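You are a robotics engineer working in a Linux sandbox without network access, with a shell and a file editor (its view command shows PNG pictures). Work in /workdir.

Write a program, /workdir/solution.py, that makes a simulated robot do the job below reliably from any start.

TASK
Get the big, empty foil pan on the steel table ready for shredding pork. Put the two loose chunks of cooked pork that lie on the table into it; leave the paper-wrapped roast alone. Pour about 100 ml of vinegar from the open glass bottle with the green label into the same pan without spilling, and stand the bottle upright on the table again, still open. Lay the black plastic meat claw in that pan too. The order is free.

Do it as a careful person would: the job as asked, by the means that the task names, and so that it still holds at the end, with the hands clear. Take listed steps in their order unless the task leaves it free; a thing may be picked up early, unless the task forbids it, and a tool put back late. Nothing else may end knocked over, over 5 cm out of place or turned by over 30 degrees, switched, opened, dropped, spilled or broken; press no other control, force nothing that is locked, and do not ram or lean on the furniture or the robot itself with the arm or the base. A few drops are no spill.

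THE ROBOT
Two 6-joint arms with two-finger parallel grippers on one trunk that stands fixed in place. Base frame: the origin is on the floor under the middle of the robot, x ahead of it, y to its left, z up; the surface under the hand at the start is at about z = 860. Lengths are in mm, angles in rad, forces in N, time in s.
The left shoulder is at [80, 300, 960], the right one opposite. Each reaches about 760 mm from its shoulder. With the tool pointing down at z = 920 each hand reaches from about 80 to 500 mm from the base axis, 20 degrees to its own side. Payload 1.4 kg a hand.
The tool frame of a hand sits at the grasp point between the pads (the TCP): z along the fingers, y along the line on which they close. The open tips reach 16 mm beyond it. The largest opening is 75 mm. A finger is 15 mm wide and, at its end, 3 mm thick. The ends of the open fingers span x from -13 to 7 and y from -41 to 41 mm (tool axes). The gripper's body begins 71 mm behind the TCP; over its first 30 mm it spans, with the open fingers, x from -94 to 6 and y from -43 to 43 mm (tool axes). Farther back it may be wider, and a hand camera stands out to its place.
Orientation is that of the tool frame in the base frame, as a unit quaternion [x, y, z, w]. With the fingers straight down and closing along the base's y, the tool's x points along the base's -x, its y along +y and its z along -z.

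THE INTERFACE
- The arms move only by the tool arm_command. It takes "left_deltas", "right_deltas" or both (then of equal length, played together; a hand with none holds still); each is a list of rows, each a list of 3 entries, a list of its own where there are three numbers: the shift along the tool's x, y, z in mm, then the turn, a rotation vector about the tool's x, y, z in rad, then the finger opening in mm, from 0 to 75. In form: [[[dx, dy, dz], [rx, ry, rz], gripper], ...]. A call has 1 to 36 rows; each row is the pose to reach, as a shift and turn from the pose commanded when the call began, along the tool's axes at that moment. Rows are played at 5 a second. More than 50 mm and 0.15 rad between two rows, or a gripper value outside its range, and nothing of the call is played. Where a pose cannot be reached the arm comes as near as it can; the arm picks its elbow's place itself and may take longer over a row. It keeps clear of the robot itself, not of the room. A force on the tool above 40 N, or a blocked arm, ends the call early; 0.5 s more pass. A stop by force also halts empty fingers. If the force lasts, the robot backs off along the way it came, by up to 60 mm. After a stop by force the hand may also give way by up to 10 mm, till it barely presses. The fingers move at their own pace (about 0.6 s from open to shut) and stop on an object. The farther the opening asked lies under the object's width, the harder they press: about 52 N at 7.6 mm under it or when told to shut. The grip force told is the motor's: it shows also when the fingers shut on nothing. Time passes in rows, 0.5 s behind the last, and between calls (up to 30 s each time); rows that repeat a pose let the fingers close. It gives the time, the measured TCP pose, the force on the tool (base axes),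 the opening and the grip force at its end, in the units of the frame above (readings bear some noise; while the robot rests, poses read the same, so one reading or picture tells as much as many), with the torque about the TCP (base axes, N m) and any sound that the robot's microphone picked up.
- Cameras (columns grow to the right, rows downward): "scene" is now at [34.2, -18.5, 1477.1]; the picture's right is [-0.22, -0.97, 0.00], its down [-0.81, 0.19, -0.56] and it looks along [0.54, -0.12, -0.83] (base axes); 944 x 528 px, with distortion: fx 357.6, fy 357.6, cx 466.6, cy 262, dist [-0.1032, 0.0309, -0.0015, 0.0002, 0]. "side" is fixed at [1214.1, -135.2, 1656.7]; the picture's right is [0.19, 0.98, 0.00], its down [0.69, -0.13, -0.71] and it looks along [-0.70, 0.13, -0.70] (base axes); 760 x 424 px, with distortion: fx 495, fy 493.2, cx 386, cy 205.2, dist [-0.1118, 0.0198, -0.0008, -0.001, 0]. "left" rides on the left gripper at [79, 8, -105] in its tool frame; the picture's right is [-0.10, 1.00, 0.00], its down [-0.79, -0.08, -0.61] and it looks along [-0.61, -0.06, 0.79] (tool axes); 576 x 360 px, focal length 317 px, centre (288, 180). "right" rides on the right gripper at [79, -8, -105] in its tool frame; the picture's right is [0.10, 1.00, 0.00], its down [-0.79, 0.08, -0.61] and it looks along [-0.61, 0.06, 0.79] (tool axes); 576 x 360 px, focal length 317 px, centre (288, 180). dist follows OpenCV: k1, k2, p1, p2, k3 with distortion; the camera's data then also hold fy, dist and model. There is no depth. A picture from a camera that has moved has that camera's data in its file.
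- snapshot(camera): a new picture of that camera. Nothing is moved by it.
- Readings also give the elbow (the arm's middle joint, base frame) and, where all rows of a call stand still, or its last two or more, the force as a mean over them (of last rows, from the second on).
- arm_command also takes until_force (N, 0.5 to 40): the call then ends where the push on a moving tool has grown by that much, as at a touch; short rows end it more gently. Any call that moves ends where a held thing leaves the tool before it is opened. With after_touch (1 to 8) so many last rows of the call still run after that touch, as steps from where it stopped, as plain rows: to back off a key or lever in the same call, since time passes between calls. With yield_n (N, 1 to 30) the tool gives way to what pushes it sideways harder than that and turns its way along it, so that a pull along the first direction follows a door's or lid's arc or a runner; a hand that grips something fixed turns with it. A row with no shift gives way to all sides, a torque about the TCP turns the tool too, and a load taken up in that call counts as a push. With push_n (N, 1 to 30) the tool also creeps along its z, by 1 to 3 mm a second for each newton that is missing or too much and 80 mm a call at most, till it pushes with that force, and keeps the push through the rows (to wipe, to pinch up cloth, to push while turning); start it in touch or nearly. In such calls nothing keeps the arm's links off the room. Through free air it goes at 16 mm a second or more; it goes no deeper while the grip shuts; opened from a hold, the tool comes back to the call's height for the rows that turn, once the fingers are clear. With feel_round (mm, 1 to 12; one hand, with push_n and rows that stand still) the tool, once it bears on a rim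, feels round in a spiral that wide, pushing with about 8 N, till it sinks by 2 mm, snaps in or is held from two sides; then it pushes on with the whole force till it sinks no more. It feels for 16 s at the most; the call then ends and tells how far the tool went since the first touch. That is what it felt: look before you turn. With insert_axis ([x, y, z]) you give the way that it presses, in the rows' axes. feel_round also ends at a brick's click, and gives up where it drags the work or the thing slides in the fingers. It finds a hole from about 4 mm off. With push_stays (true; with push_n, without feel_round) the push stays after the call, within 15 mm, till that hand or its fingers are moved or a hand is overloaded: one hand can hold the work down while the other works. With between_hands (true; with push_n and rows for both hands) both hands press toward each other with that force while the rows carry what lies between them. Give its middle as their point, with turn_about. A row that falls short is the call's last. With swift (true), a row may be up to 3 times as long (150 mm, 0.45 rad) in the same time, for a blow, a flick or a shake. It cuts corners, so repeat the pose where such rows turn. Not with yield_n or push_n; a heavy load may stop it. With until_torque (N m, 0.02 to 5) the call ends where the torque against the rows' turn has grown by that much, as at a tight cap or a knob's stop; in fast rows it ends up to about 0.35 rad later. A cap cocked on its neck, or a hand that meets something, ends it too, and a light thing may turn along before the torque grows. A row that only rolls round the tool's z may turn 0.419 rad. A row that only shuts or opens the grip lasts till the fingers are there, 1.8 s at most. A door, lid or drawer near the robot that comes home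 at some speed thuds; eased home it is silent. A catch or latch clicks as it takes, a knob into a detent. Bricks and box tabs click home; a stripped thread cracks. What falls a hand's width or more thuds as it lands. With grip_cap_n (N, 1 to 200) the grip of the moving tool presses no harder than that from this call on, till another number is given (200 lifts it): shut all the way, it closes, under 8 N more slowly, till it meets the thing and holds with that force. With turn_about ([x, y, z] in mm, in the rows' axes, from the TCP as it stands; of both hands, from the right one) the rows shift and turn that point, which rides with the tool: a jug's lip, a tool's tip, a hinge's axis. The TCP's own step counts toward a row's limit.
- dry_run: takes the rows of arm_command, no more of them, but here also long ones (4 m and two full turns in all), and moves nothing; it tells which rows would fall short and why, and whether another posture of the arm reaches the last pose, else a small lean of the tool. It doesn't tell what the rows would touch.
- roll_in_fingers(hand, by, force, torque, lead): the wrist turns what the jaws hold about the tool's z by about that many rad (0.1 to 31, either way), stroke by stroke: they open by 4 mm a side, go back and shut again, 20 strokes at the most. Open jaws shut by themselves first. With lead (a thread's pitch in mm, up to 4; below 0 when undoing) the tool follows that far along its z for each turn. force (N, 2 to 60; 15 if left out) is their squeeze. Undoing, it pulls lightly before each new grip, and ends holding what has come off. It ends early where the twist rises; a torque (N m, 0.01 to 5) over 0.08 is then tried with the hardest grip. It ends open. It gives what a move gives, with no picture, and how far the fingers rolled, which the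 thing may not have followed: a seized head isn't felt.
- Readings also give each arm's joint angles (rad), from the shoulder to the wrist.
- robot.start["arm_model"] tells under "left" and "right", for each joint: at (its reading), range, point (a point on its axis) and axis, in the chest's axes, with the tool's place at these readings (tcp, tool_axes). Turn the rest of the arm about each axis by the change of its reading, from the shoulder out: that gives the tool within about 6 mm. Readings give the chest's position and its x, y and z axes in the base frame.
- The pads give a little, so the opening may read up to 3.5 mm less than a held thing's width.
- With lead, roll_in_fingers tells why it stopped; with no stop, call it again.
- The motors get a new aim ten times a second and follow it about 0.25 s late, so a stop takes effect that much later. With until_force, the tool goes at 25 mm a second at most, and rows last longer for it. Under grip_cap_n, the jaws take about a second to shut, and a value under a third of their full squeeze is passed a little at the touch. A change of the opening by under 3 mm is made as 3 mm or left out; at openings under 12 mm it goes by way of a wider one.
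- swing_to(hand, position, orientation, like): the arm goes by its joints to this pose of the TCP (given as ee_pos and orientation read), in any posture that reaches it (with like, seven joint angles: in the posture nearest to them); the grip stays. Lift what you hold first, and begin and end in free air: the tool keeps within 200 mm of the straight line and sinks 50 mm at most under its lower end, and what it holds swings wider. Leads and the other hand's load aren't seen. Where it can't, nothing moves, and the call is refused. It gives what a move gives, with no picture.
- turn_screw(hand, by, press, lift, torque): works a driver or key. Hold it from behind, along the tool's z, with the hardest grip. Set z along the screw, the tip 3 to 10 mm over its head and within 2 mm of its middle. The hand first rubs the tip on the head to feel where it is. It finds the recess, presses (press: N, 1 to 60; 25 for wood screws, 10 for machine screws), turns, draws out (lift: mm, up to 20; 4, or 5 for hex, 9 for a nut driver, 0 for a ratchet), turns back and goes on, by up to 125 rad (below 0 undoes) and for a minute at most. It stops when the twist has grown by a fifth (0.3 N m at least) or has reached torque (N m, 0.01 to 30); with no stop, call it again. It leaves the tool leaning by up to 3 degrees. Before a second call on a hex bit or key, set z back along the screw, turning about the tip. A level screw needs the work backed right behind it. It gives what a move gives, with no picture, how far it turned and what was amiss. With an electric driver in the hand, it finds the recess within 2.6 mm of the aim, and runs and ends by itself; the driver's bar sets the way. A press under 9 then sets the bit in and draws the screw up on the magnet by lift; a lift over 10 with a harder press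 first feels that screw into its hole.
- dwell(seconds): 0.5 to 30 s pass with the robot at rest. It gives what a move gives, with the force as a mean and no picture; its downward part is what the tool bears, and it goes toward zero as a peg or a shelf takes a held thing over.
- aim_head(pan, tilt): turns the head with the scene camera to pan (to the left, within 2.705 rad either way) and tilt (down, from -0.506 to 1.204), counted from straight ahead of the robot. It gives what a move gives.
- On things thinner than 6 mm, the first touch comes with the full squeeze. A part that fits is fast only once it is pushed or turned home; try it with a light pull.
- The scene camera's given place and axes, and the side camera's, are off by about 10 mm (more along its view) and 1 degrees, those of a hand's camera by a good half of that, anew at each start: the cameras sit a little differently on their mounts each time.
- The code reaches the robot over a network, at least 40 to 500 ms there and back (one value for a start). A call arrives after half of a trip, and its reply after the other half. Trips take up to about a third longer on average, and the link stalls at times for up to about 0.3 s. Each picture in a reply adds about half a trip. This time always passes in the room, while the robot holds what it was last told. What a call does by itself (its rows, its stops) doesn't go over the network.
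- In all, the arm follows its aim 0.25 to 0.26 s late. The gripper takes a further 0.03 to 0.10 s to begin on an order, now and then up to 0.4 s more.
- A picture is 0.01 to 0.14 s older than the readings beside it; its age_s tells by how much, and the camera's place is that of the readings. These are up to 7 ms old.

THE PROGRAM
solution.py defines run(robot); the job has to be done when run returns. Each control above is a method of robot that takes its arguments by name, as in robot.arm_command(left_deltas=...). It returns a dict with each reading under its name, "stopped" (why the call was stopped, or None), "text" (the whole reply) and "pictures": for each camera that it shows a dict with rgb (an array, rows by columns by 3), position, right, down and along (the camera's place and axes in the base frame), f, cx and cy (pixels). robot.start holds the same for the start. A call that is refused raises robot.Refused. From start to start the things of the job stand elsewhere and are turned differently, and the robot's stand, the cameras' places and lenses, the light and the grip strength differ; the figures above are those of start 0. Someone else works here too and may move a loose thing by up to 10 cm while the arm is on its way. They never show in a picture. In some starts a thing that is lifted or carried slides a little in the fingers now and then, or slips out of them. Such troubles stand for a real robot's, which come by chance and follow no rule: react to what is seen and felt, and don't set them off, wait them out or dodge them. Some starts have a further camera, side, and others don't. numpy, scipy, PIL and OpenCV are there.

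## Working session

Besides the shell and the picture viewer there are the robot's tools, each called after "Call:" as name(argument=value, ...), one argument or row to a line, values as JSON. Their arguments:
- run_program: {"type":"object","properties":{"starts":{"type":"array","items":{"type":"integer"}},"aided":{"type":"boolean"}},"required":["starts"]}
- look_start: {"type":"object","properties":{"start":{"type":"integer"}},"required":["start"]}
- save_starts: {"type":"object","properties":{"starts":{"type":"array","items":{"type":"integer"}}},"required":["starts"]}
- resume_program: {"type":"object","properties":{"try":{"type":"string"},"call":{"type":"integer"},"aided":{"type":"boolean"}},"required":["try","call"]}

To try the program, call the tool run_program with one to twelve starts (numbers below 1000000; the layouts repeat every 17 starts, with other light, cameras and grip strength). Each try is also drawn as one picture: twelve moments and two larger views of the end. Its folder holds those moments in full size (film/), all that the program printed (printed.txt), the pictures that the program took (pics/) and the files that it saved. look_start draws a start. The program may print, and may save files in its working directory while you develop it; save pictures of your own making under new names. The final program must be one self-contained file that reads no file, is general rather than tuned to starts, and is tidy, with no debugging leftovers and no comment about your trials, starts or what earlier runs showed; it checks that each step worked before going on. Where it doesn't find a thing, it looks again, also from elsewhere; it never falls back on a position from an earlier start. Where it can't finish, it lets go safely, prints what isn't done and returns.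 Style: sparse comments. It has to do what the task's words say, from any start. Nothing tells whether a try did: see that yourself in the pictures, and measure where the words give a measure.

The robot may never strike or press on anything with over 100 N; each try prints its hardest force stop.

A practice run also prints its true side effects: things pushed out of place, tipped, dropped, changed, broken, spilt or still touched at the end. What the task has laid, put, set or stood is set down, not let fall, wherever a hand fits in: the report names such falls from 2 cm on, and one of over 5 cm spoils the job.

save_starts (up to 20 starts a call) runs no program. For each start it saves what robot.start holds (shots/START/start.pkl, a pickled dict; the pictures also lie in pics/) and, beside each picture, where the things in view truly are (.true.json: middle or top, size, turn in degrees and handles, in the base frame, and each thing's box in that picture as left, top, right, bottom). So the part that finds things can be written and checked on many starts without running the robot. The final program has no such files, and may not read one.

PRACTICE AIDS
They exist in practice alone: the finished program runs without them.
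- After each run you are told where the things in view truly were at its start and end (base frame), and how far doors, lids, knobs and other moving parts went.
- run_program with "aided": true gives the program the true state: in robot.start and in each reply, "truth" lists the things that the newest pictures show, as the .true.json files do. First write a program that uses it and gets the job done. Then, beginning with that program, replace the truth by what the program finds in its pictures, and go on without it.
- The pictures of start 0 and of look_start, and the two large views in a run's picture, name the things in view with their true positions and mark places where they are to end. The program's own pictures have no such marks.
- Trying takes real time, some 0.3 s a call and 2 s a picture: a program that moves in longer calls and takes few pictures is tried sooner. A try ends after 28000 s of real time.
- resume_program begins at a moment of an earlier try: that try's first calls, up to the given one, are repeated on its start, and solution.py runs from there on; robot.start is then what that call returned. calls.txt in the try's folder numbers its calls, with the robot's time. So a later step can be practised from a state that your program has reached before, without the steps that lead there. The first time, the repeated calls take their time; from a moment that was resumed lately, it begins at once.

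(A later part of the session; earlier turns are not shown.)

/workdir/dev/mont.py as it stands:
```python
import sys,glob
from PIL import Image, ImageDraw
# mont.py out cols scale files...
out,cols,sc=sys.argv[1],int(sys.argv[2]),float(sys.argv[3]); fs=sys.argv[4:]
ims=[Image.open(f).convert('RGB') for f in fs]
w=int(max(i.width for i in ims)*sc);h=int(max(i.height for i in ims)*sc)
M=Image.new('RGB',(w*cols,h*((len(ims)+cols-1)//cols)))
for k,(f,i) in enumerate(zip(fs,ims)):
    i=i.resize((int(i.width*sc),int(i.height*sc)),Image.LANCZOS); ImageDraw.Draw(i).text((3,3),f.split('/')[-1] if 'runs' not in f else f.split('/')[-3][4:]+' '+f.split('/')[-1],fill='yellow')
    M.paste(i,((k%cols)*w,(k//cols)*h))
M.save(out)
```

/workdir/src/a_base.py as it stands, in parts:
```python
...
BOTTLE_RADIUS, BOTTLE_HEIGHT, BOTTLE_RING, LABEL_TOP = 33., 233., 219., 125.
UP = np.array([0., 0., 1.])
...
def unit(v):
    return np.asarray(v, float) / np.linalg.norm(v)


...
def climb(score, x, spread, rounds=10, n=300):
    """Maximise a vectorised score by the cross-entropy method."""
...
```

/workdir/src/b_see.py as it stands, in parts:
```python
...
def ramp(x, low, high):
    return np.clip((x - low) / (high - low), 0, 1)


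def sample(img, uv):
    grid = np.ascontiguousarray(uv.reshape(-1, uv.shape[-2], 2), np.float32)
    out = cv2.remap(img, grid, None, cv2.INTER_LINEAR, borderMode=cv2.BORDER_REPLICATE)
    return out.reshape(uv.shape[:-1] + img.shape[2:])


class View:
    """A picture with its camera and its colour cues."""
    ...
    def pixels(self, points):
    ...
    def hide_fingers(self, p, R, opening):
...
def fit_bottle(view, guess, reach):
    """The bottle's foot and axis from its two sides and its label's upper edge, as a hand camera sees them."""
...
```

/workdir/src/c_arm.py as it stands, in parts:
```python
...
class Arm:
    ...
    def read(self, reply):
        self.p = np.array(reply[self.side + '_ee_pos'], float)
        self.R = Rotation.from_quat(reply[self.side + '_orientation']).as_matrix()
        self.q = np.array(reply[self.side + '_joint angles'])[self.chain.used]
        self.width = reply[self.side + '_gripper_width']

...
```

View /tmp/a.png

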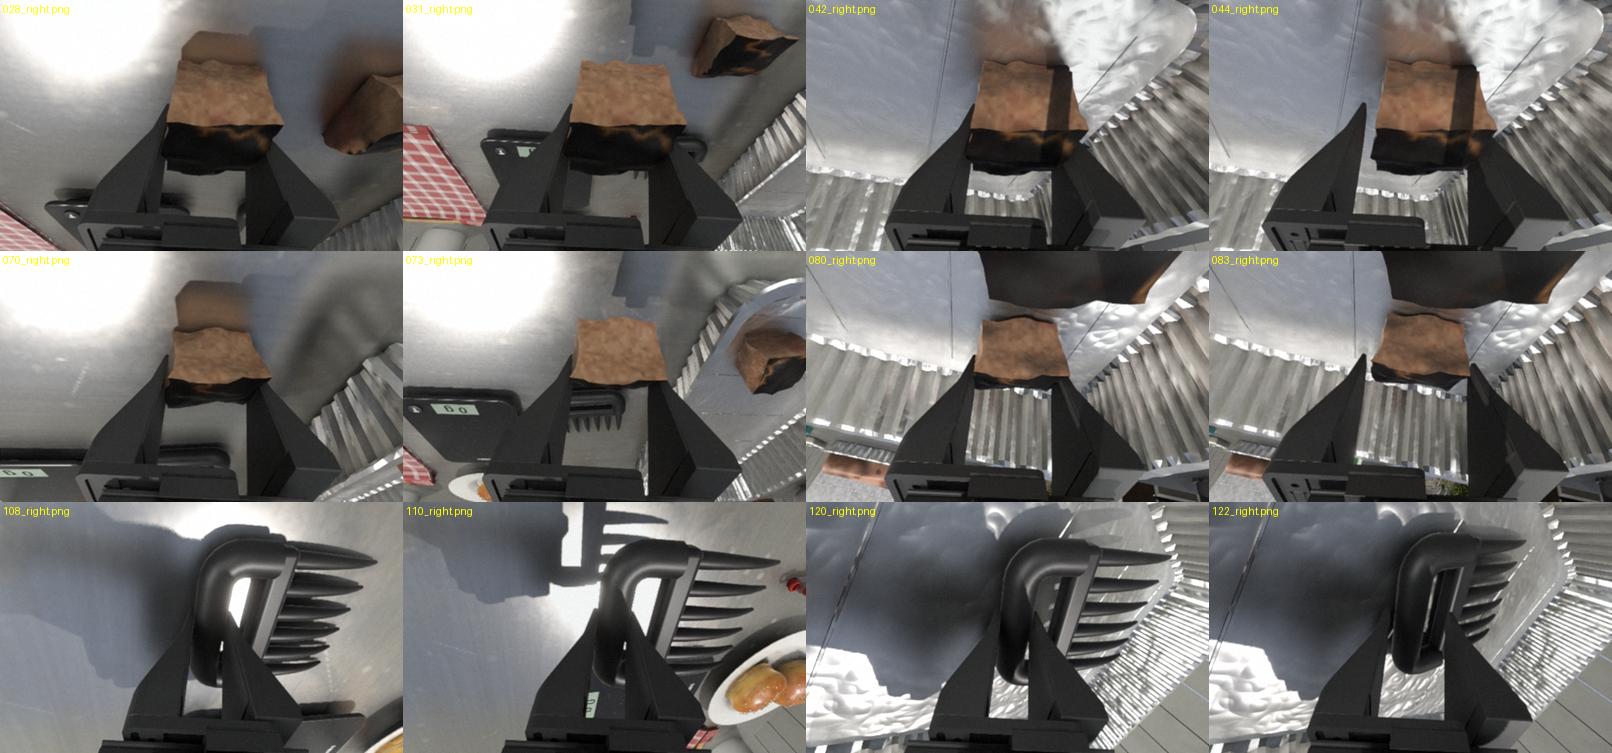

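View /tmp/b.png

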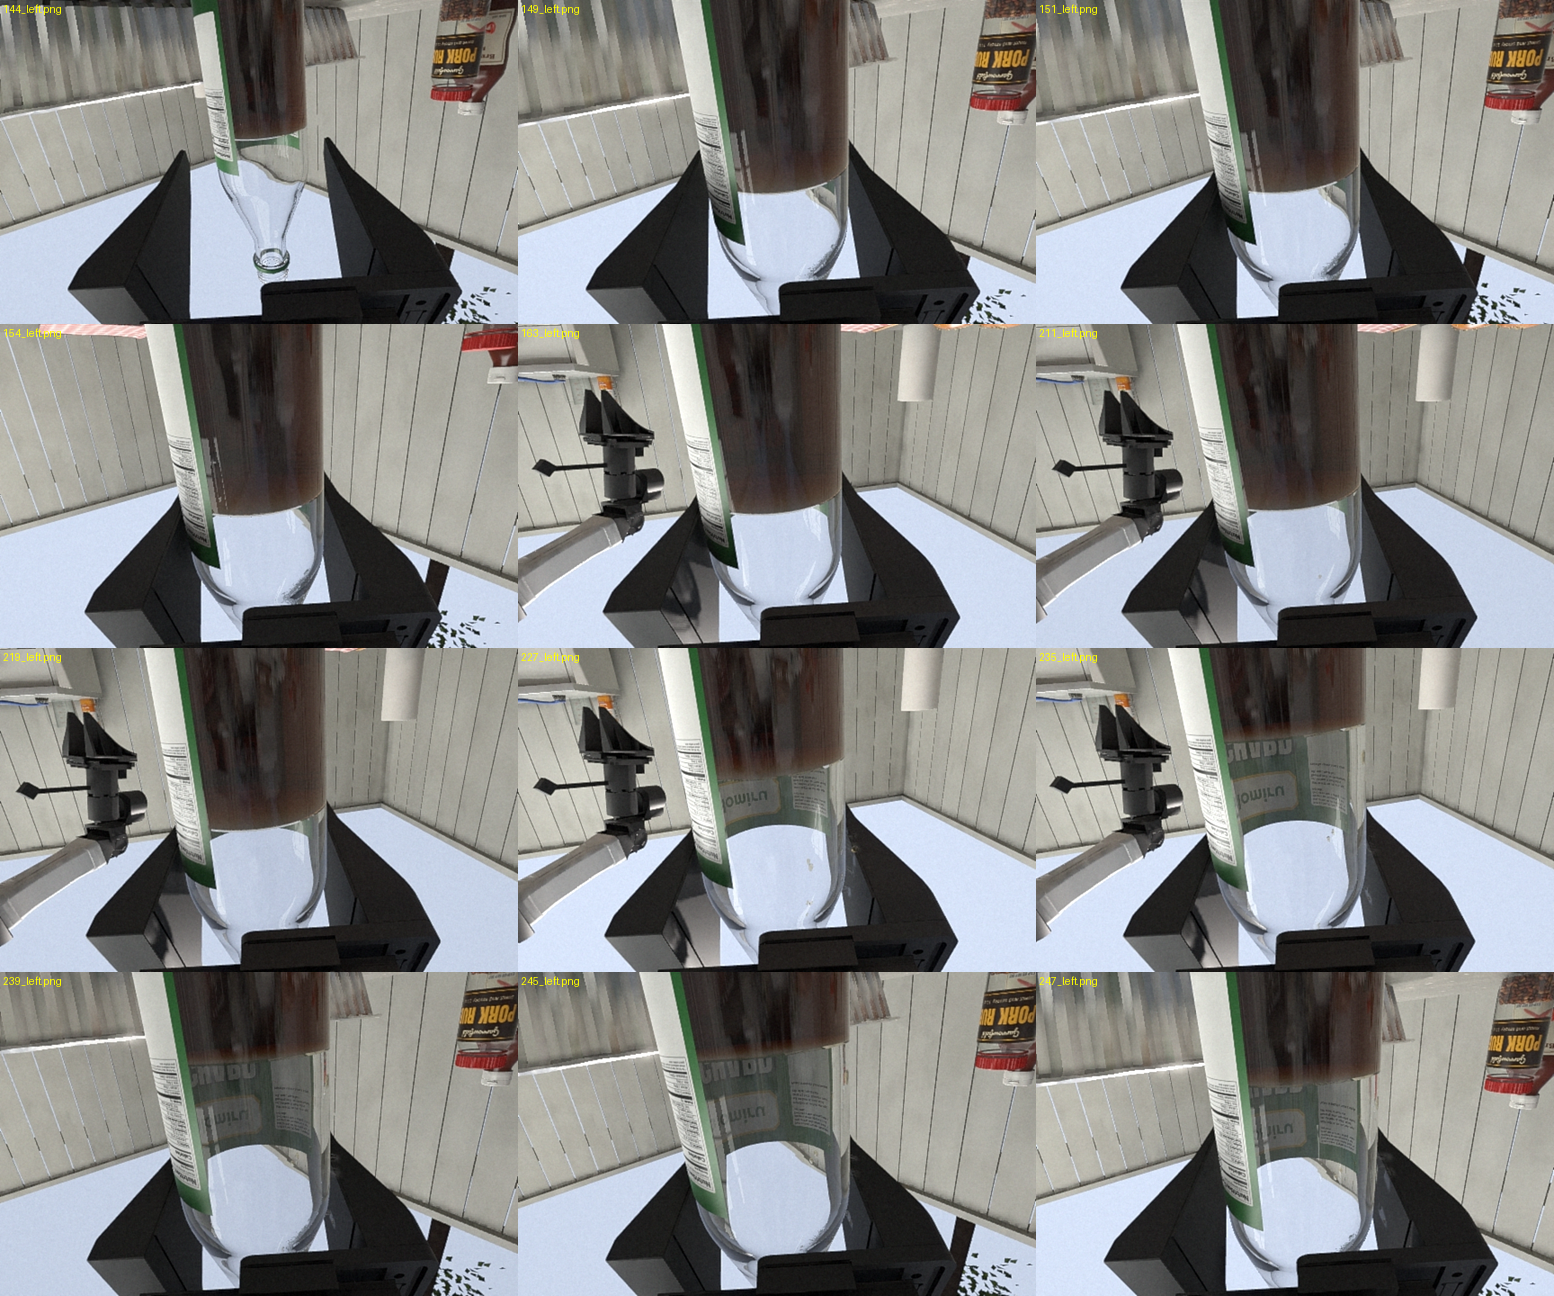

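```bash
cd /workdir/runs/009_start0; python -c "
import pickle
L=pickle.load(open('log.pkl','rb'))
for d in L:
    if d['tag']=='pic' and d['truth'] and 24<=d['n']<=108:
        print(d['n'],d['cam'],[(t['name'][:9],t.get('middle'),t.get('turn'),t.get('tilt')) for t in d['truth'] if any(k in t['name'] for k in ('pork','pan','claw'))])
print([d for d in L if d['tag']=='pic'][-3]['truth'])
for d in L:
    if d['tag']=='pic' and d['truth'] and d['n']>108:
        print(d['n'],d['cam'],[({k:v for k,v in t.items() if k not in ('name','box','size')}) for t in d['truth'] if any(k in t['name'] for k in ('bottle',))])
"
```

```text
24 right [('piece of ', None, None, 0), ('big foil ', None, None, 0), ('piece of ', None, None, 0), ('meat claw', None, None, 0)]
26 right [('piece of ', None, None, 0), ('big foil ', None, None, 0), ('piece of ', None, None, 1), ('meat claw', None, None, 0)]
28 scene [('piece of ', None, None, 0), ('big foil ', None, None, 0), ('piece of ', None, None, 1), ('meat claw', None, None, 0)]
35 right [('piece of ', None, None, 0), ('big foil ', None, None, 0), ('piece of ', None, None, 0), ('meat claw', None, None, 0)]
37 right [('piece of ', None, None, 0), ('big foil ', None, None, 0), ('piece of ', None, None, 0), ('meat claw', None, None, 0)]
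41 scene [('piece of ', None, None, 0), ('big foil ', None, None, 0), ('piece of ', None, None, 0), ('meat claw', None, None, 0)]
43 right [('piece of ', None, None, 0), ('big foil ', None, None, 0), ('piece of ', None, None, 0), ('meat claw', None, None, 0)]
46 right [('piece of ', None, None, 0), ('big foil ', None, None, 0), ('piece of ', None, None, 0), ('meat claw', None, None, 0)]
51 right [('piece of ', None, None, 0), ('big foil ', None, None, 0), ('piece of ', None, None, 0), ('meat claw', None, None, 0)]
59 right [('piece of ', None, None, 0), ('big foil ', None, None, 0), ('piece of ', None, None, 0), ('meat claw', None, None, 0)]
61 right [('piece of ', None, None, 20), ('big foil ', None, None, 0), ('piece of ', None, None, 0), ('meat claw', None, None, 0)]
63 scene [('piece of ', None, None, 20), ('big foil ', None, None, 0), ('piece of ', None, None, 0), ('meat claw', None, None, 0)]
67 right [('piece of ', None, None, 7), ('big foil ', None, None, 0), ('piece of ', None, None, 0), ('meat claw', None, None, 0)]
69 right [('piece of ', None, None, 0), ('big foil ', None, None, 0), ('piece of ', None, None, 0), ('meat claw', None, None, 0)]
73 scene [('piece of ', None, None, 0), ('big foil ', None, None, 0), ('piece of ', None, None, 0), ('meat claw', None, None, 0)]
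75 right [('piece of ', None, None, 0), ('big foil ', None, None, 0), ('piece of ', None, None, 0), ('meat claw', None, None, 0)]
78 right [('piece of ', None, None, 0), ('big foil ', None, None, 0), ('piece of ', None, None, 0), ('meat claw', None, None, 0)]
83 right [('piece of ', None, None, 0), ('big foil ', None, None, 0), ('piece of ', None, None, 0), ('meat claw', None, None, 0)]
90 right [('piece of ', None, None, 0), ('big foil ', None, None, 0), ('piece of ', None, None, 0), ('meat claw', None, None, 0)]
92 right [('piece of ', None, None, 0), ('big foil ', None, None, 0), ('piece of ', None, None, 0), ('meat claw', None, None, 5)]
94 scene [('piece of ', None, None, 0), ('big foil ', None, None, 0), ('piece of ', None, None, 0), ('meat claw', None, None, 5)]
101 right [('piece of ', None, None, 0), ('big foil ', None, None, 0), ('piece of ', None, None, 0), ('meat claw', None, None, 16)]
103 right [('piece of ', None, None, 0), ('big foil ', None, None, 0), ('piece of ', None, None, 0), ('meat claw', None, None, 0)]
107 scene [('piece of ', None, None, 0), ('big foil ', None, None, 0), ('piece of ', None, None, 0), ('meat claw', None, None, 0)]
[{'name': 'piece of pork', 'centre': [479.0, 62.0, 889.0], 'size': [65.0, 55.0, 49.0], 'yaw': 90.0, 'tilt': 0, 'foot_top_z': [864.0, 913.0]}, {'name': 'big foil pan', 'centre': [633.0, -1.0, 900.0], 'size': [530.0, 330.0, 80.0], 'yaw': -2.0, 'tilt': 0, 'foot_top_z': [860.0, 940.0]}, {'name': 'piece of pork', 'centre': [483.0, -44.0, 891.0], 'size': [55.0, 55.0, 54.0], 'yaw': 103.0, 'tilt': 0, 'foot_top_z': [864.0, 918.0]}, {'name': 'condiment bottle', 'centre': [540.0, 289.0, 977.0], 'size': [66.0, 66.0, 233.0], 'yaw': -2.0, 'tilt': 1, 'foot_top_z': [860.0, 1094.0]}, {'name': 'carving table', 'top': [800.0, 250.0, 860.0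], 'size': [480.0, 2200.0], 'yaw': 0.0}, {'name': 'meat claw', 'centre': [670.0, 23.0, 875.0], 'size': [132.0, 126.0, 31.0], 'yaw': 28.0, 'tilt': 0, 'foot_top_z': [860.0, 890.0], 'handles': [[628.0, 1.0, 875.0]]}, {'name': 'lid', 'centre': [420.0, 250.0, 869.0], 'size': [32.0, 32.0, 18.0], 'yaw': 0.0, 'tilt': 0, 'foot_top_z': [860.0, 878.0]}, {'name': 'middle table drawer', 'centre': [511.0, 250.0, 719.0], 'handles': [[290.0, 250.0, 745.0]], 'moves': 'slides', 'axis': [-1.0, 0.0, 0.0], 'now': 0.0, 'shut_open': [0.0, 380.0]}, {'name': 'right table drawer', 'centre': [511.0, -440.0, 719.0], 'handles': [[290.0, -440.0, 745.0]], 'moves': 'slides', 'axis': [-1.0, 0.0, 0.0], 'now': 0.0, 'shut_open': [0.0, 380.0]}, {'name': 'lid', 'centre': [985.0, 250.0, 1008.0], 'size': [58.0, 58.0, 16.0], 'yaw': -90.0, 'tilt': 0, 'foot_top_z': [1000.0, 1016.0]}, {'name': 'kitchen scale tare button', 'centre': [614.0, -525.0, 879.0], 'handles': [[614.0, -525.0, 881.0]], 'moves': 'slides', 'axis': [0.0, 0.0, -1.0], 'now': -0.0, 'shut_open': [0.0, 2.0]}, {'name': 'rub shaker', 'centre': [985.0, 250.0, 936.0], 'size': [64.0, 64.0, 153.0], 'yaw': -90.0, 'tilt': 0, 'foot_top_z': [860.0, 1013.0]}]
111 left [{'centre': [550.0, 280.0, 976.0], 'yaw': 0.0, 'tilt': 0, 'foot_top_z': [860.0, 1093.0]}]
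113 left [{'centre': [550.0, 280.0, 976.0], 'yaw': 0.0, 'tilt': 0, 'foot_top_z': [860.0, 1093.0]}]
118 left [{'centre': [550.0, 280.0, 976.0], 'yaw': 0.0, 'tilt': 0, 'foot_top_z': [860.0, 1093.0]}]
122 left [{'centre': [550.0, 280.0, 976.0], 'yaw': 0.0, 'tilt': 0, 'foot_top_z': [860.0, 1093.0]}]
127 left [{'centre': [550.0, 280.0, 976.0], 'yaw': 0.0, 'tilt': 0, 'foot_top_z': [860.0, 1093.0]}]
129 left [{'centre': [549.0, 279.0, 977.0], 'yaw': 0.0, 'tilt': 0, 'foot_top_z': [860.0, 1093.0]}]
131 left [{'centre': [552.0, 279.0, 1098.0], 'yaw': 0.0, 'tilt': 2, 'foot_top_z': [980.0, 1216.0]}]
133 scene [{'centre': [552.0, 279.0, 1098.0], 'yaw': 0.0, 'tilt': 2, 'foot_top_z': [980.0, 1216.0]}]
139 left [{'centre': [442.0, -17.0, 1070.0], 'yaw': -28.0, 'tilt': 2, 'foot_top_z': [952.0, 1188.0]}]
142 scene [{'centre': [446.0, -21.0, 1044.0], 'yaw': -34.0, 'tilt': 70, 'foot_top_z': [962.0, 1127.0]}]
146 left [{'centre': [442.0, -17.0, 1068.0], 'yaw': -29.0, 'tilt': 2, 'foot_top_z': [950.0, 1186.0]}]
149 scene [{'centre': [448.0, -20.0, 1046.0], 'yaw': -37.0, 'tilt': 72, 'foot_top_z': [968.0, 1124.0]}]
153 left [{'centre': [441.0, -17.0, 1072.0], 'yaw': -29.0, 'tilt': 2, 'foot_top_z': [954.0, 1190.0]}]
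156 scene [{'centre': [448.0, -20.0, 1042.0], 'yaw': -39.0, 'tilt': 75, 'foot_top_z': [969.0, 1115.0]}]
160 left [{'centre': [442.0, -13.0, 1068.0], 'yaw': -29.0, 'tilt': 2, 'foot_top_z': [950.0, 1185.0]}]
163 scene [{'centre': [444.0, -18.0, 1043.0], 'yaw': -41.0, 'tilt': 78, 'foot_top_z': [975.0, 1110.0]}]
167 left [{'centre': [441.0, -14.0, 1072.0], 'yaw': -29.0, 'tilt': 2, 'foot_top_z': [954.0, 1189.0]}]
170 scene [{'centre': [443.0, -19.0, 1043.0], 'yaw': -44.0, 'tilt': 81, 'foot_top_z': [981.0, 1105.0]}]
174 left [{'centre': [439.0, -13.0, 1069.0], 'yaw': -29.0, 'tilt': 2, 'foot_top_z': [951.0, 1186.0]}]
177 scene [{'centre': [443.0, -19.0, 1045.0], 'yaw': -48.0, 'tilt': 83, 'foot_top_z': [988.0, 1103.0]}]
181 left [{'centre': [440.0, -12.0, 1066.0], 'yaw': -29.0, 'tilt': 2, 'foot_top_z': [948.0, 1184.0]}]
184 scene [{'centre': [440.0, -16.0, 1044.0], 'yaw': -49.0, 'tilt': 85, 'foot_top_z': [990.0, 1098.0]}]
188 left [{'centre': [440.0, -11.0, 1067.0], 'yaw': -29.0, 'tilt': 2, 'foot_top_z': [948.0, 1185.0]}]
191 scene [{'centre': [441.0, -18.0, 1044.0], 'yaw': -54.0, 'tilt': 88, 'foot_top_z': [997.0, 1092.0]}]
195 left [{'centre': [441.0, -11.0, 1073.0], 'yaw': -29.0, 'tilt': 3, 'foot_top_z': [954.0, 1192.0]}]
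198 scene [{'centre': [437.0, -17.0, 1044.0], 'yaw': -56.0, 'tilt': 89, 'foot_top_z': [998.0, 1090.0]}]
202 left [{'centre': [440.0, -7.0, 1071.0], 'yaw': -29.0, 'tilt': 1, 'foot_top_z': [954.0, 1189.0]}]
206 left [{'centre': [540.0, 286.0, 988.0], 'yaw': -1.0, 'tilt': 1, 'foot_top_z': [871.0, 1105.0]}]
211 left [{'centre': [540.0, 289.0, 977.0], 'yaw': -2.0, 'tilt': 1, 'foot_top_z': [860.0, 1094.0]}]
213 left [{'centre': [540.0, 290.0, 977.0], 'yaw': -2.0, 'tilt': 1, 'foot_top_z': [860.0, 1094.0]}]
218 scene [{'centre': [540.0, 291.0, 976.0], 'yaw': -2.0, 'tilt': 0, 'foot_top_z': [860.0, 1093.0]}]
```

```bash
cd /workdir/runs/009_start0/pics; python ../../../dev/mont.py /tmp/a.png 2 1.3 080_right.png 083_right.png 223_scene.png 252_scene.png
```

```text
(no output)
```

View /tmp/a.png

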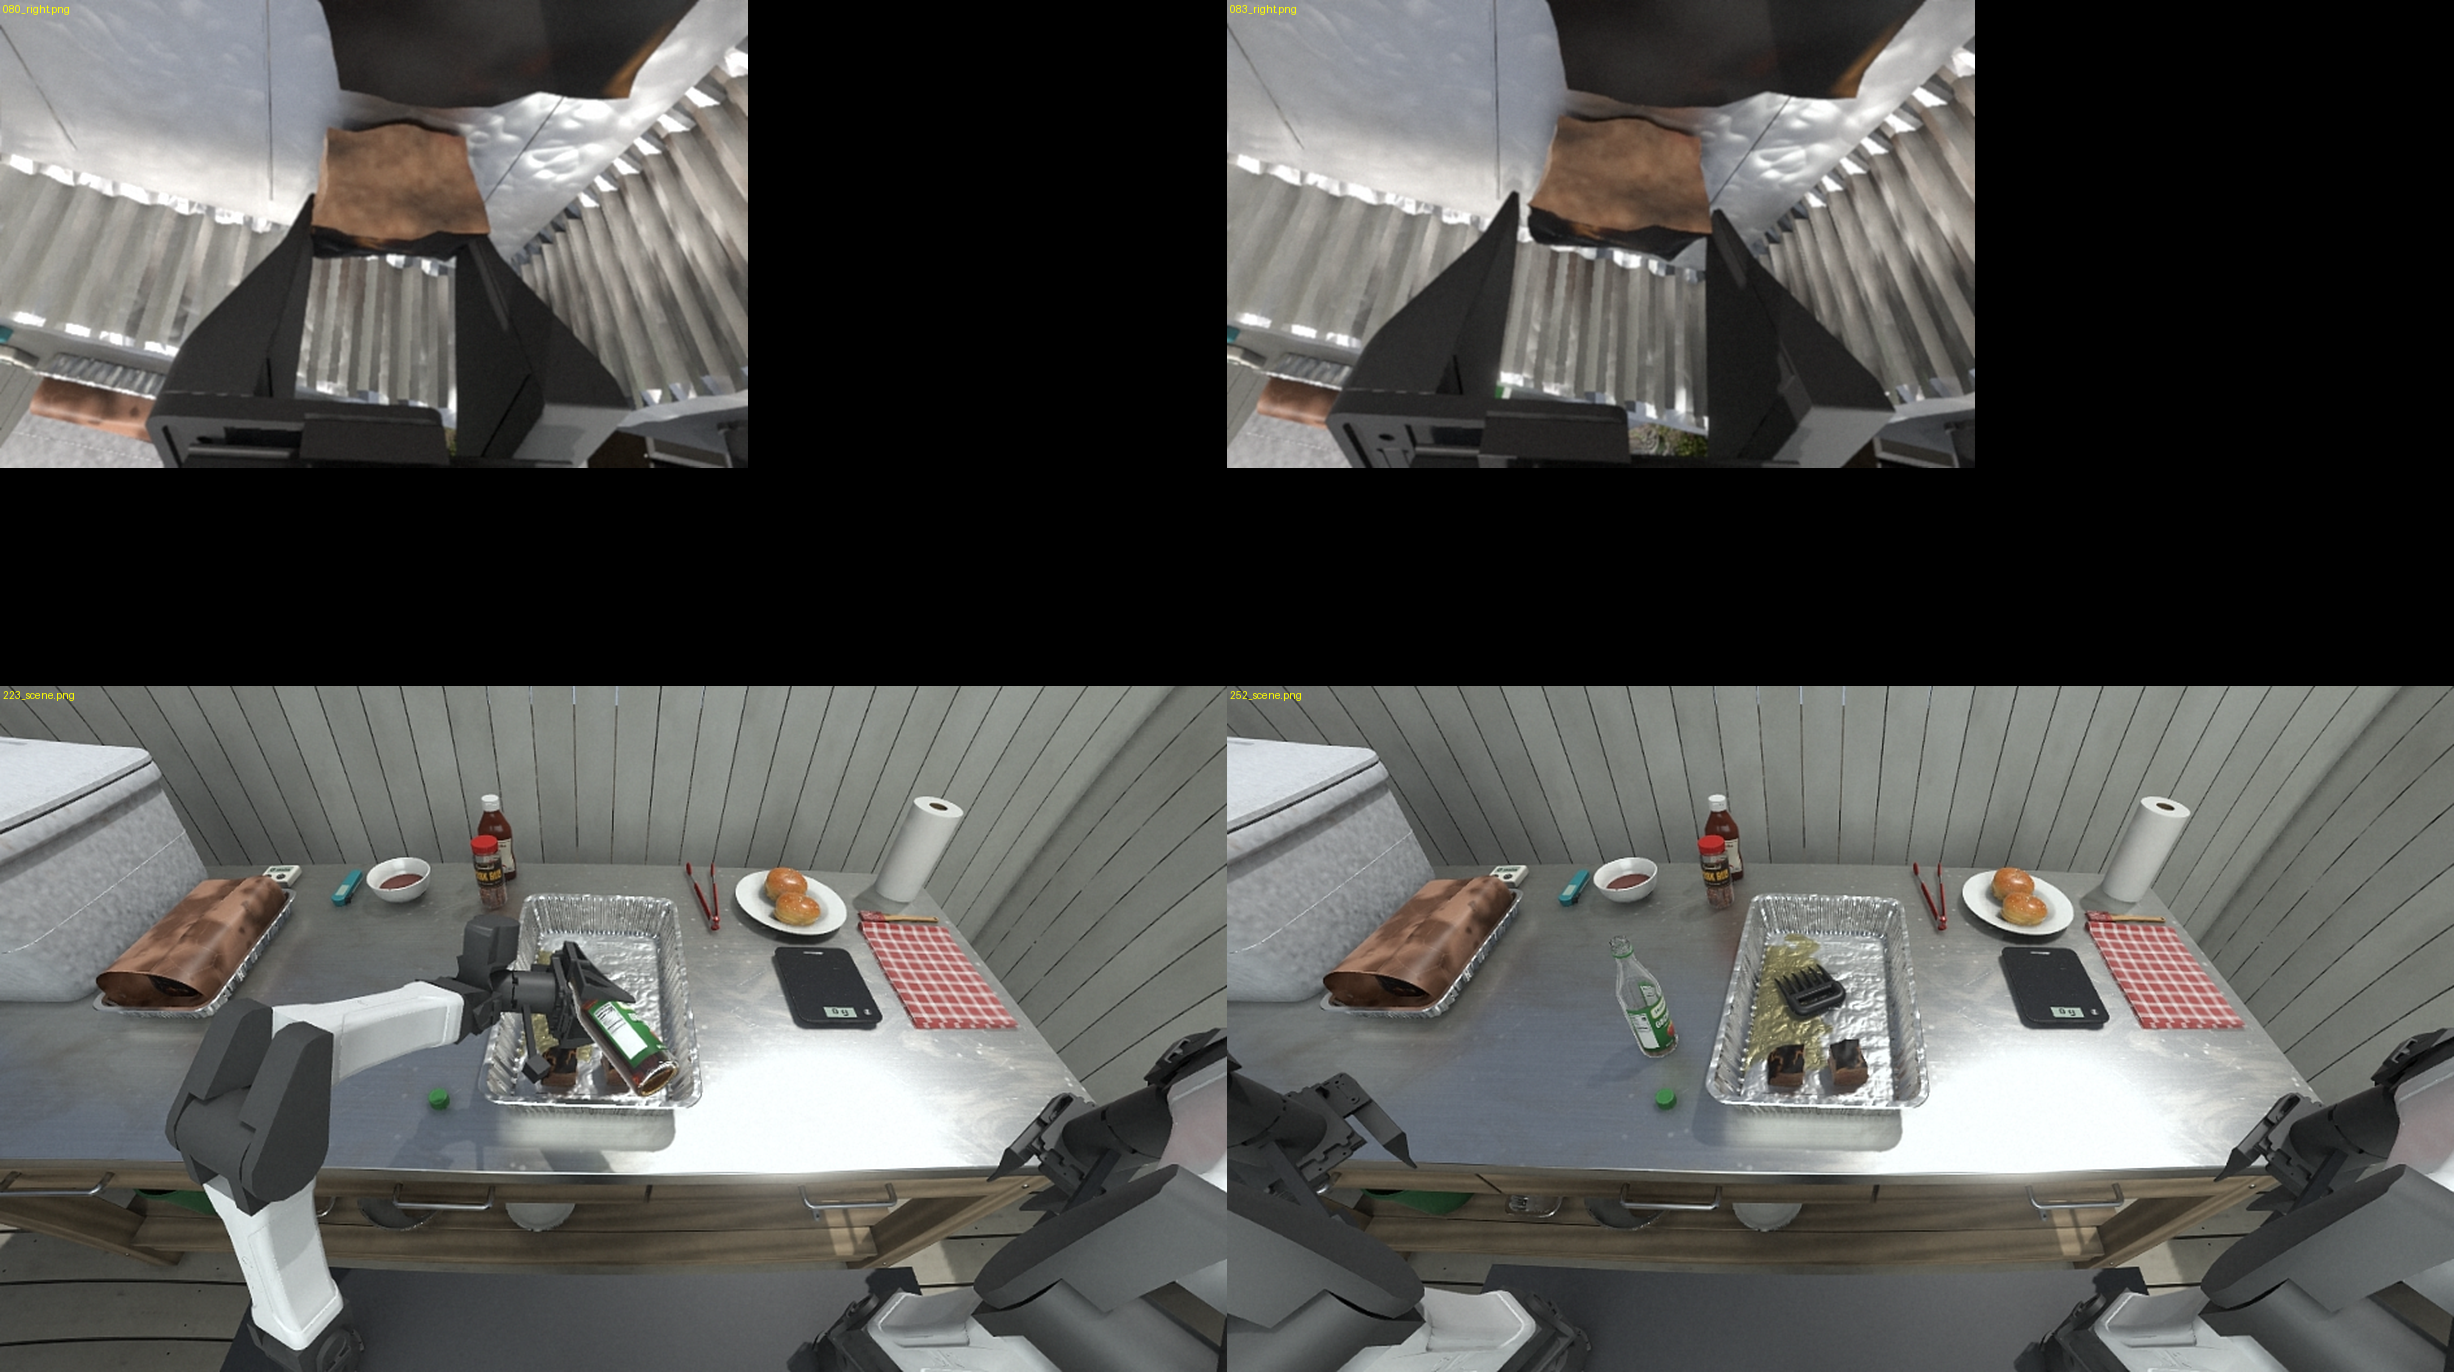

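```bash
mkdir -p /workdir/dev; cd /workdir/src; cat > lg.py <<'EOF'
# dev helper: load a run's log with pictures
import pickle,glob,numpy as np
from PIL import Image
for f in ('a_base.py','b_see.py','c_arm.py','d_job.py'): exec(open('/workdir/src/'+f).read())
np.set_printoptions(precision=2, suppress=True, linewidth=200)
def load(run):
    L=pickle.load(open(run+'/log.pkl','rb'))
    files=[f for f in sorted(glob.glob(run+'/pics/*.png'),key=lambda f:int(f.split('/')[-1].split('_')[0])) if not f.split('/')[-1].startswith('000')]
    pics=[d for d in L if d['tag']=='pic']
    assert len(files)==len(pics),(len(files),len(pics))
    for d,f in zip(pics,files): d['file']=f
    last=None
    for d in L:
        if d['tag']=='pic': last=d
        else: d['shot']=last
    return L
def view_of(d):
    s=d['shot']; v=View(dict(s['pic'],rgb=np.array(Image.open(s['file']).convert('RGB'))))
    v.rgb=np.array(Image.open(s['file']).convert('RGB'))
    if s['cam']!='scene': v.pos+=d['R']@d['mount']; v.hide_fingers(d['p'],d['R'],d['width'])
    return v
def true(d,name): return [t for t in d['shot']['truth'] or [] if name in t['name']]
EOF
cat > t4.py <<'EOF'
import sys
exec(open('lg.py').read())
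L=load(sys.argv[1]); out=[]
for d in L:
    if d['tag'] in('bottle shut','bottle lifted','full','sip','above stand'):
        v=view_of(d)
        foot,axis,fit=fit_bottle(v,d['p']-95*UP,0)
        t=true(d,'bottle')[0]
        print(d['tag'],d['R'].T@(foot+95*axis-d['p']),axis,round(fit,2),'true',d['R'].T@(np.array(t['centre'])-21.5*UP-d['p']),t['tilt'])
        back=unit((v.pos-foot)*[1,1,0]); side=np.cross(UP,back)
        a=np.radians(np.arange(-70,71,1.))[None,:,None]; h=np.arange(150,30,-.5)[:,None,None]
        P=foot+h*axis+33*(np.cos(a)*back+np.sin(a)*side)
        uv=v.pixels(P); im=sample(v.rgb,uv)
        w=sample(v.log[...,0]-v.log[...,1],uv); w=np.clip(128+w*400,0,255).astype(np.uint8)
        g=(sample(v.green,uv)*255).astype(np.uint8)
        out.append(np.vstack([im,np.dstack([w]*3),np.dstack([g]*3)]))
Image.fromarray(np.hstack(out)).save('/tmp/a.png')
EOF
python t4.py ../runs/009_start0
```

```text
bottle shut [ 7.78 -1.83 -6.31] [-0.03 -0.02  1.  ] 0.83 true [17.67 -0.11 -0.55] 0
bottle lifted [-3.11  4.36 22.53] [ 0.01 -0.    1.  ] 0.8 true [20.38  0.51  0.3 ] 2
full [ 5.65 -1.27 -6.6 ] [0.01 0.   1.  ] 0.88 true [19.8   0.53  0.41] 2
sip [ 3.57 -1.81 -6.35] [ 0.01 -0.03  1.  ] 0.88 true [20.05  0.25  0.96] 2
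sip [ 4.65 -1.43 -6.71] [ 0.   -0.02  1.  ] 0.88 true [19.98 -0.68  0.48] 2
sip [  2.68  -0.87 -11.81] [0.01 0.04 1.  ] 0.88 true [23.77  0.94 -3.25] 2
sip [  3.53  -1.61 -10.87] [0.01 0.   1.  ] 0.86 true [23.09 -0.27 -2.  ] 2
sip [  3.04  -1.19 -12.57] [0.02 0.02 1.  ] 0.86 true [23.57 -0.19 -2.86] 2
sip [  2.06  -1.11 -11.71] [0.02 0.03 1.  ] 0.87 true [23.71  0.42 -2.57] 2
sip [  2.31  -1.23 -12.48] [-0.01  0.01  1.  ] 0.85 true [26.28 -0.2  -4.83] 2
sip [10.21 -3.54 -5.52] [-0.04 -0.03  1.  ] 0.67 true [28.9  -1.22 -5.81] 3
sip [ 9.12 -6.82 -1.75] [-0.03 -0.03  1.  ] 0.52 true [ 33.01  -1.27 -10.  ] 1
above stand [0.54 1.05 3.38] [-0.04 -0.02  1.  ] 0.61 true [32.95 -1.9  -9.22] 1
```

View /tmp/a.png

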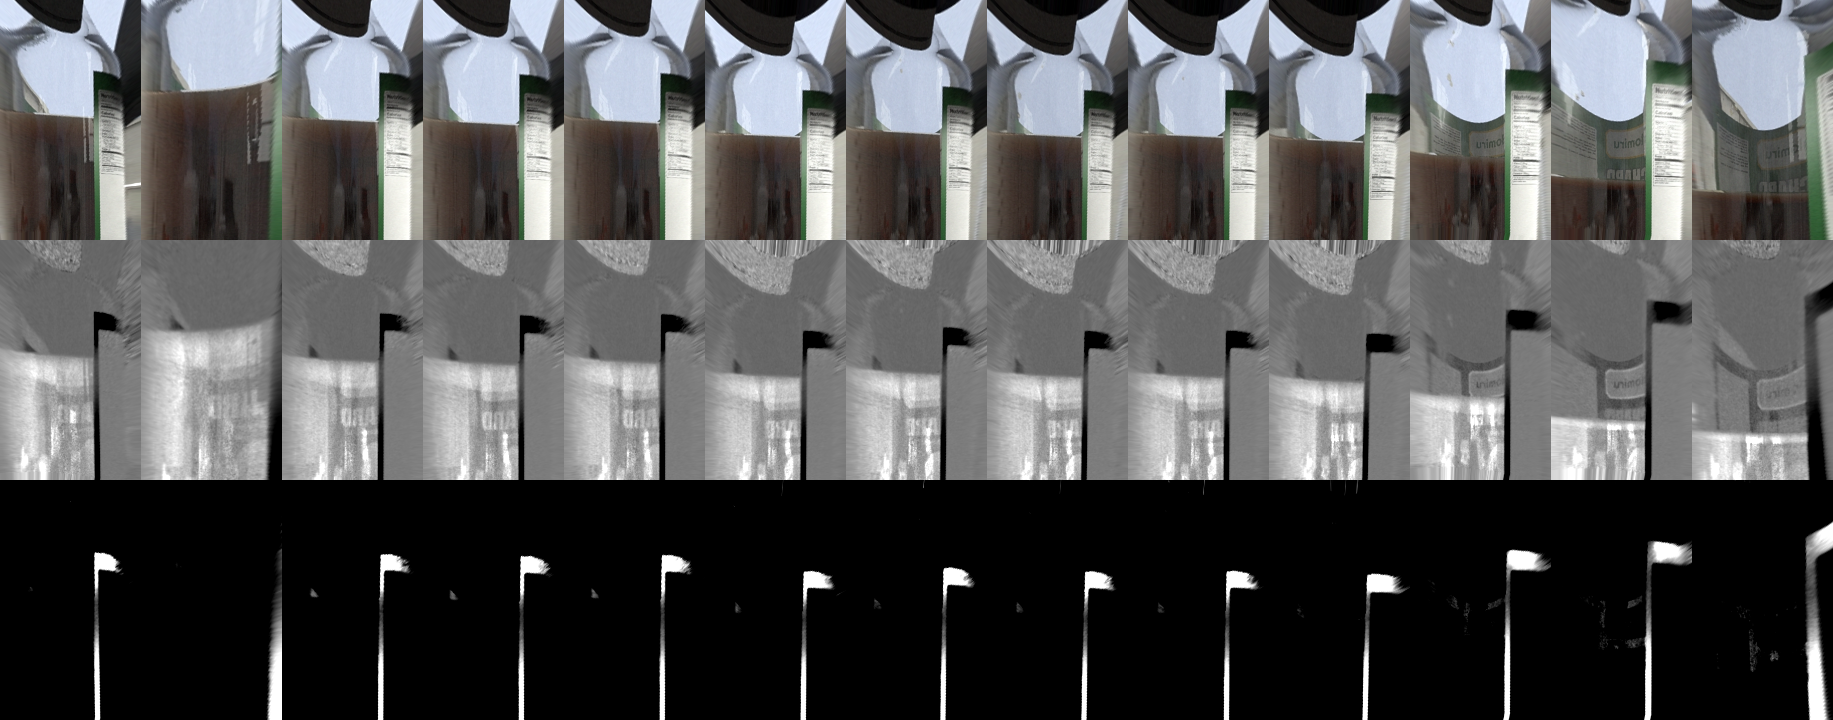

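```bash
cd /workdir/runs/009_start0/pics; python -c "
from PIL import Image
ims=[Image.open(f).crop((130,0,400,330)).resize((675,825),Image.BICUBIC) for f in ('163_left.png','235_left.png','239_left.png')]
M=Image.new('RGB',(675*3,825))
for k,i in enumerate(ims): M.paste(i,(675*k,0))
M.save('/tmp/a.png')"
```

```text
(no output)
```

View /tmp/a.png

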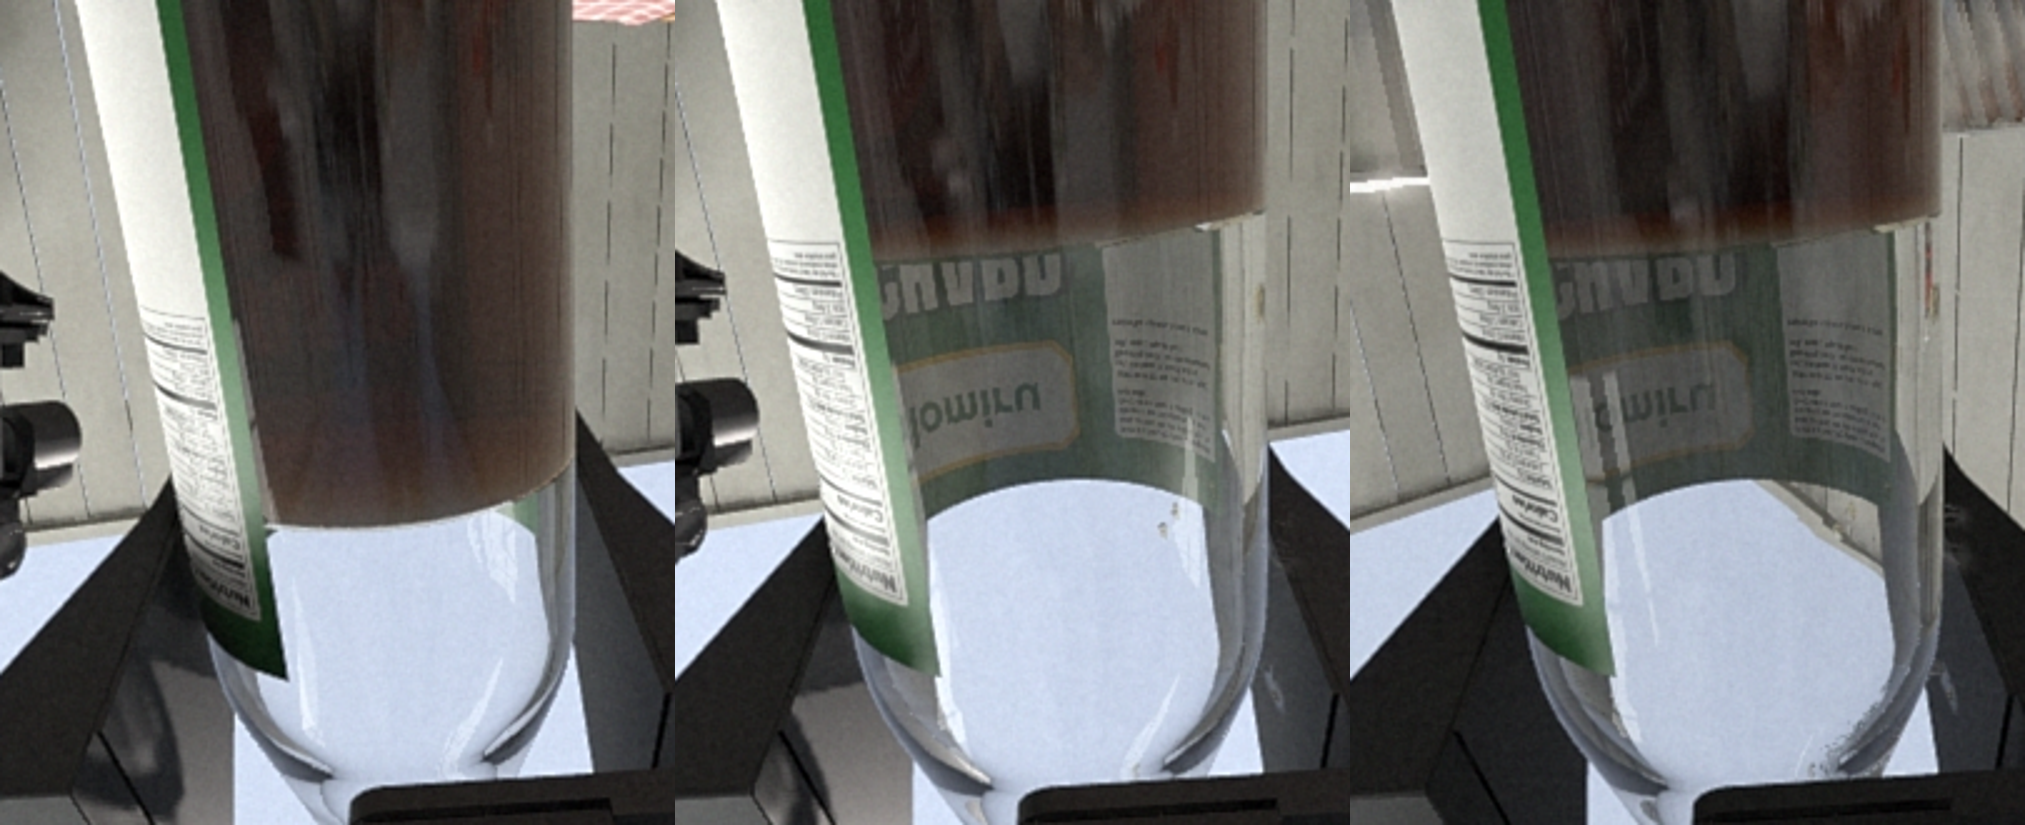

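```bash
cd /workdir/src; cat >> b_see.py <<'EOF'


def gauge(view, p, R):
    """The upright bottle in the fingers: where the top of its label is on its axis, and the vinegar's depth below that."""
    across = R[:, 1]
    ahead = unit(np.cross(across, UP)) * np.sign(np.cross(across, UP) @ R[:, 2])
    up = unit(UP - across * across[2])
    heights = np.linspace(-50, 10, 25)[:, None]

    def pose(X):
        return p + X[:, :1] * across + X[:, 1:2] * ahead, up + X[:, 2:3] * across + X[:, 3:] * ahead

    def score(X):
        centre, axis = pose(X)
        sight = centre[:, None] + heights * axis[:, None] - view.pos
        flat = sight - axis[:, None] * np.sum(sight * axis[:, None], 2, keepdims=True)
        width = np.cross(axis[:, None], flat) * BOTTLE_RADIUS / np.sqrt(np.sum(flat ** 2, 2, keepdims=True) - BOTTLE_RADIUS ** 2)
        sides = []
        for sign in (1, -1):
            total = 0
            for band in (.015, .04, .1):
                inner, outer = [view.pixels(view.pos + sight + sign * k * width) for k in (1 - band, 1 + band)]
                step = np.linalg.norm(sample(view.log, inner) - sample(view.log, outer), axis=2)
                total += (np.minimum(step / .4, 1) * sample(view.free, outer)).mean(1) / 3
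            sides.append(total)
        return np.sqrt(np.prod(sides, 0)) - np.sum((X / [15, 150, .4, .25]) ** 2, 1)

    best, fit = max((climb(score, [0, depth, 0, 0], [1.5, 6, .02, .02]) for depth in (-24, -12, 0, 12)), key=lambda f: f[1])
    centre, axis = [k[0] for k in pose(best[None])]
    heights, turns = np.arange(-75, 60, .25), np.radians(np.arange(-60, 61, 2))[:, None]
    wall = BOTTLE_RADIUS * (np.sin(turns) * across - np.cos(turns) * ahead)
    uv = view.pixels(centre + heights[:, None, None] * axis + wall - np.outer(wall @ axis, axis))

    def upper_edge(cue):
        """The height at which a cue ends, and over what share of the wall it does so."""
        values = sample(cue * view.free, uv) * 2 - 1
        values[sample(view.free, uv) < 1] = 0
        kernel = np.r_[np.linspace(0, 1, 20), 0, np.linspace(-1, 0, 20)][:, None] / 20
        step = np.maximum(cv2.filter2D(values, -1, kernel) - .5, 0).mean(1) * 2
        return heights[step.argmax()], step.max()

    label, green = upper_edge(view.green)
    level, amber = upper_edge(ramp(view.log[..., 0] - view.log[..., 1], .04, .16))
    level -= BOTTLE_RADIUS * (axis @ ahead) * -1
    return best, fit, label, green, level, amber, uv
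EOF
cat > t4.py <<'EOF'
import sys,time
exec(open('lg.py').read())
out=[]
for run in sys.argv[1:]:
  L=load(run)
  for d in L:
    if d['tag'] in('bottle shut','bottle lifted','full','sip','above stand'):
        v=view_of(d); t0=time.time()
        best,fit,label,green,level,amber,uv=gauge(v,d['p'],d['R'])
        t=true(d,'bottle')[0]
        print('%14s'%d['tag'],best,'fit %.2f label %.1f (%.2f) level %.1f (%.2f) depth %.1f'%(fit,label,green,level,amber,label-level),'true',d['R'].T@(np.array(t['centre'])-21.5*UP-d['p']),t['tilt'],'%.1fs'%(time.time()-t0))
        out.append(cv2.resize(sample(v.rgb,uv)[::-1],(120,270)))
Image.fromarray(np.hstack(out)).save('/tmp/a.png')
EOF
python t4.py ../runs/009_start0
```

```text
   bottle shut [ 0.23 -5.1   0.01 -0.01] fit 0.66 label 17.2 (0.03) level -8.8 (0.13) depth 26.0 true [17.67 -0.11 -0.55] 0 0.3s
 bottle lifted [ 4.25 27.63 -0.02  0.01] fit 0.73 label -75.0 (0.00) level 8.0 (0.12) depth -83.0 true [20.38  0.51  0.3 ] 2 0.3s
          full [ 4.9  30.46  0.01  0.  ] fit 0.70 label -75.0 (0.00) level 8.3 (0.16) depth -83.3 true [19.8   0.53  0.41] 2 0.3s
           sip [ 4.84 30.49  0.01  0.  ] fit 0.71 label -75.0 (0.00) level 8.7 (0.13) depth -83.7 true [20.05  0.25  0.96] 2 0.3s
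           sip [ 4.56 31.29  0.    0.01] fit 0.71 label -75.0 (0.00) level 9.2 (0.14) depth -84.2 true [19.98 -0.68  0.48] 2 0.3s
           sip [ 3.73 25.3  -0.02  0.01] fit 0.66 label -75.0 (0.00) level 4.1 (0.16) depth -79.1 true [23.77  0.94 -3.25] 2 0.3s
           sip [ 3.64 25.96 -0.02  0.  ] fit 0.69 label -75.0 (0.00) level 4.6 (0.15) depth -79.6 true [23.09 -0.27 -2.  ] 2 0.3s
           sip [-0.56 -8.88  0.01 -0.  ] fit 0.67 label 13.8 (0.02) level -11.6 (0.21) depth 25.4 true [23.57 -0.19 -2.86] 2 0.3s
           sip [-0.57 -8.2   0.01 -0.01] fit 0.66 label 14.2 (0.02) level -11.5 (0.19) depth 25.7 true [23.71  0.42 -2.57] 2 0.3s
           sip [ 3.94 25.49 -0.03  0.01] fit 0.68 label -75.0 (0.00) level 1.7 (0.16) depth -76.7 true [26.28 -0.2  -4.83] 2 0.3s
           sip [ 0.88 14.   -0.04  0.  ] fit 0.56 label 38.0 (0.02) level -27.2 (0.35) depth 65.2 true [28.9  -1.22 -5.81] 3 0.3s
           sip [-1.37 15.26 -0.01  0.  ] fit 0.62 label -23.8 (0.00) level -41.2 (0.55) depth 17.4 true [ 33.01  -1.27 -10.  ] 1 0.3s
   above stand [-0.81 18.28  0.01 -0.  ] fit 0.65 label -75.0 (0.00) level -41.4 (0.46) depth -33.6 true [32.95 -1.9  -9.22] 1 0.3s
```

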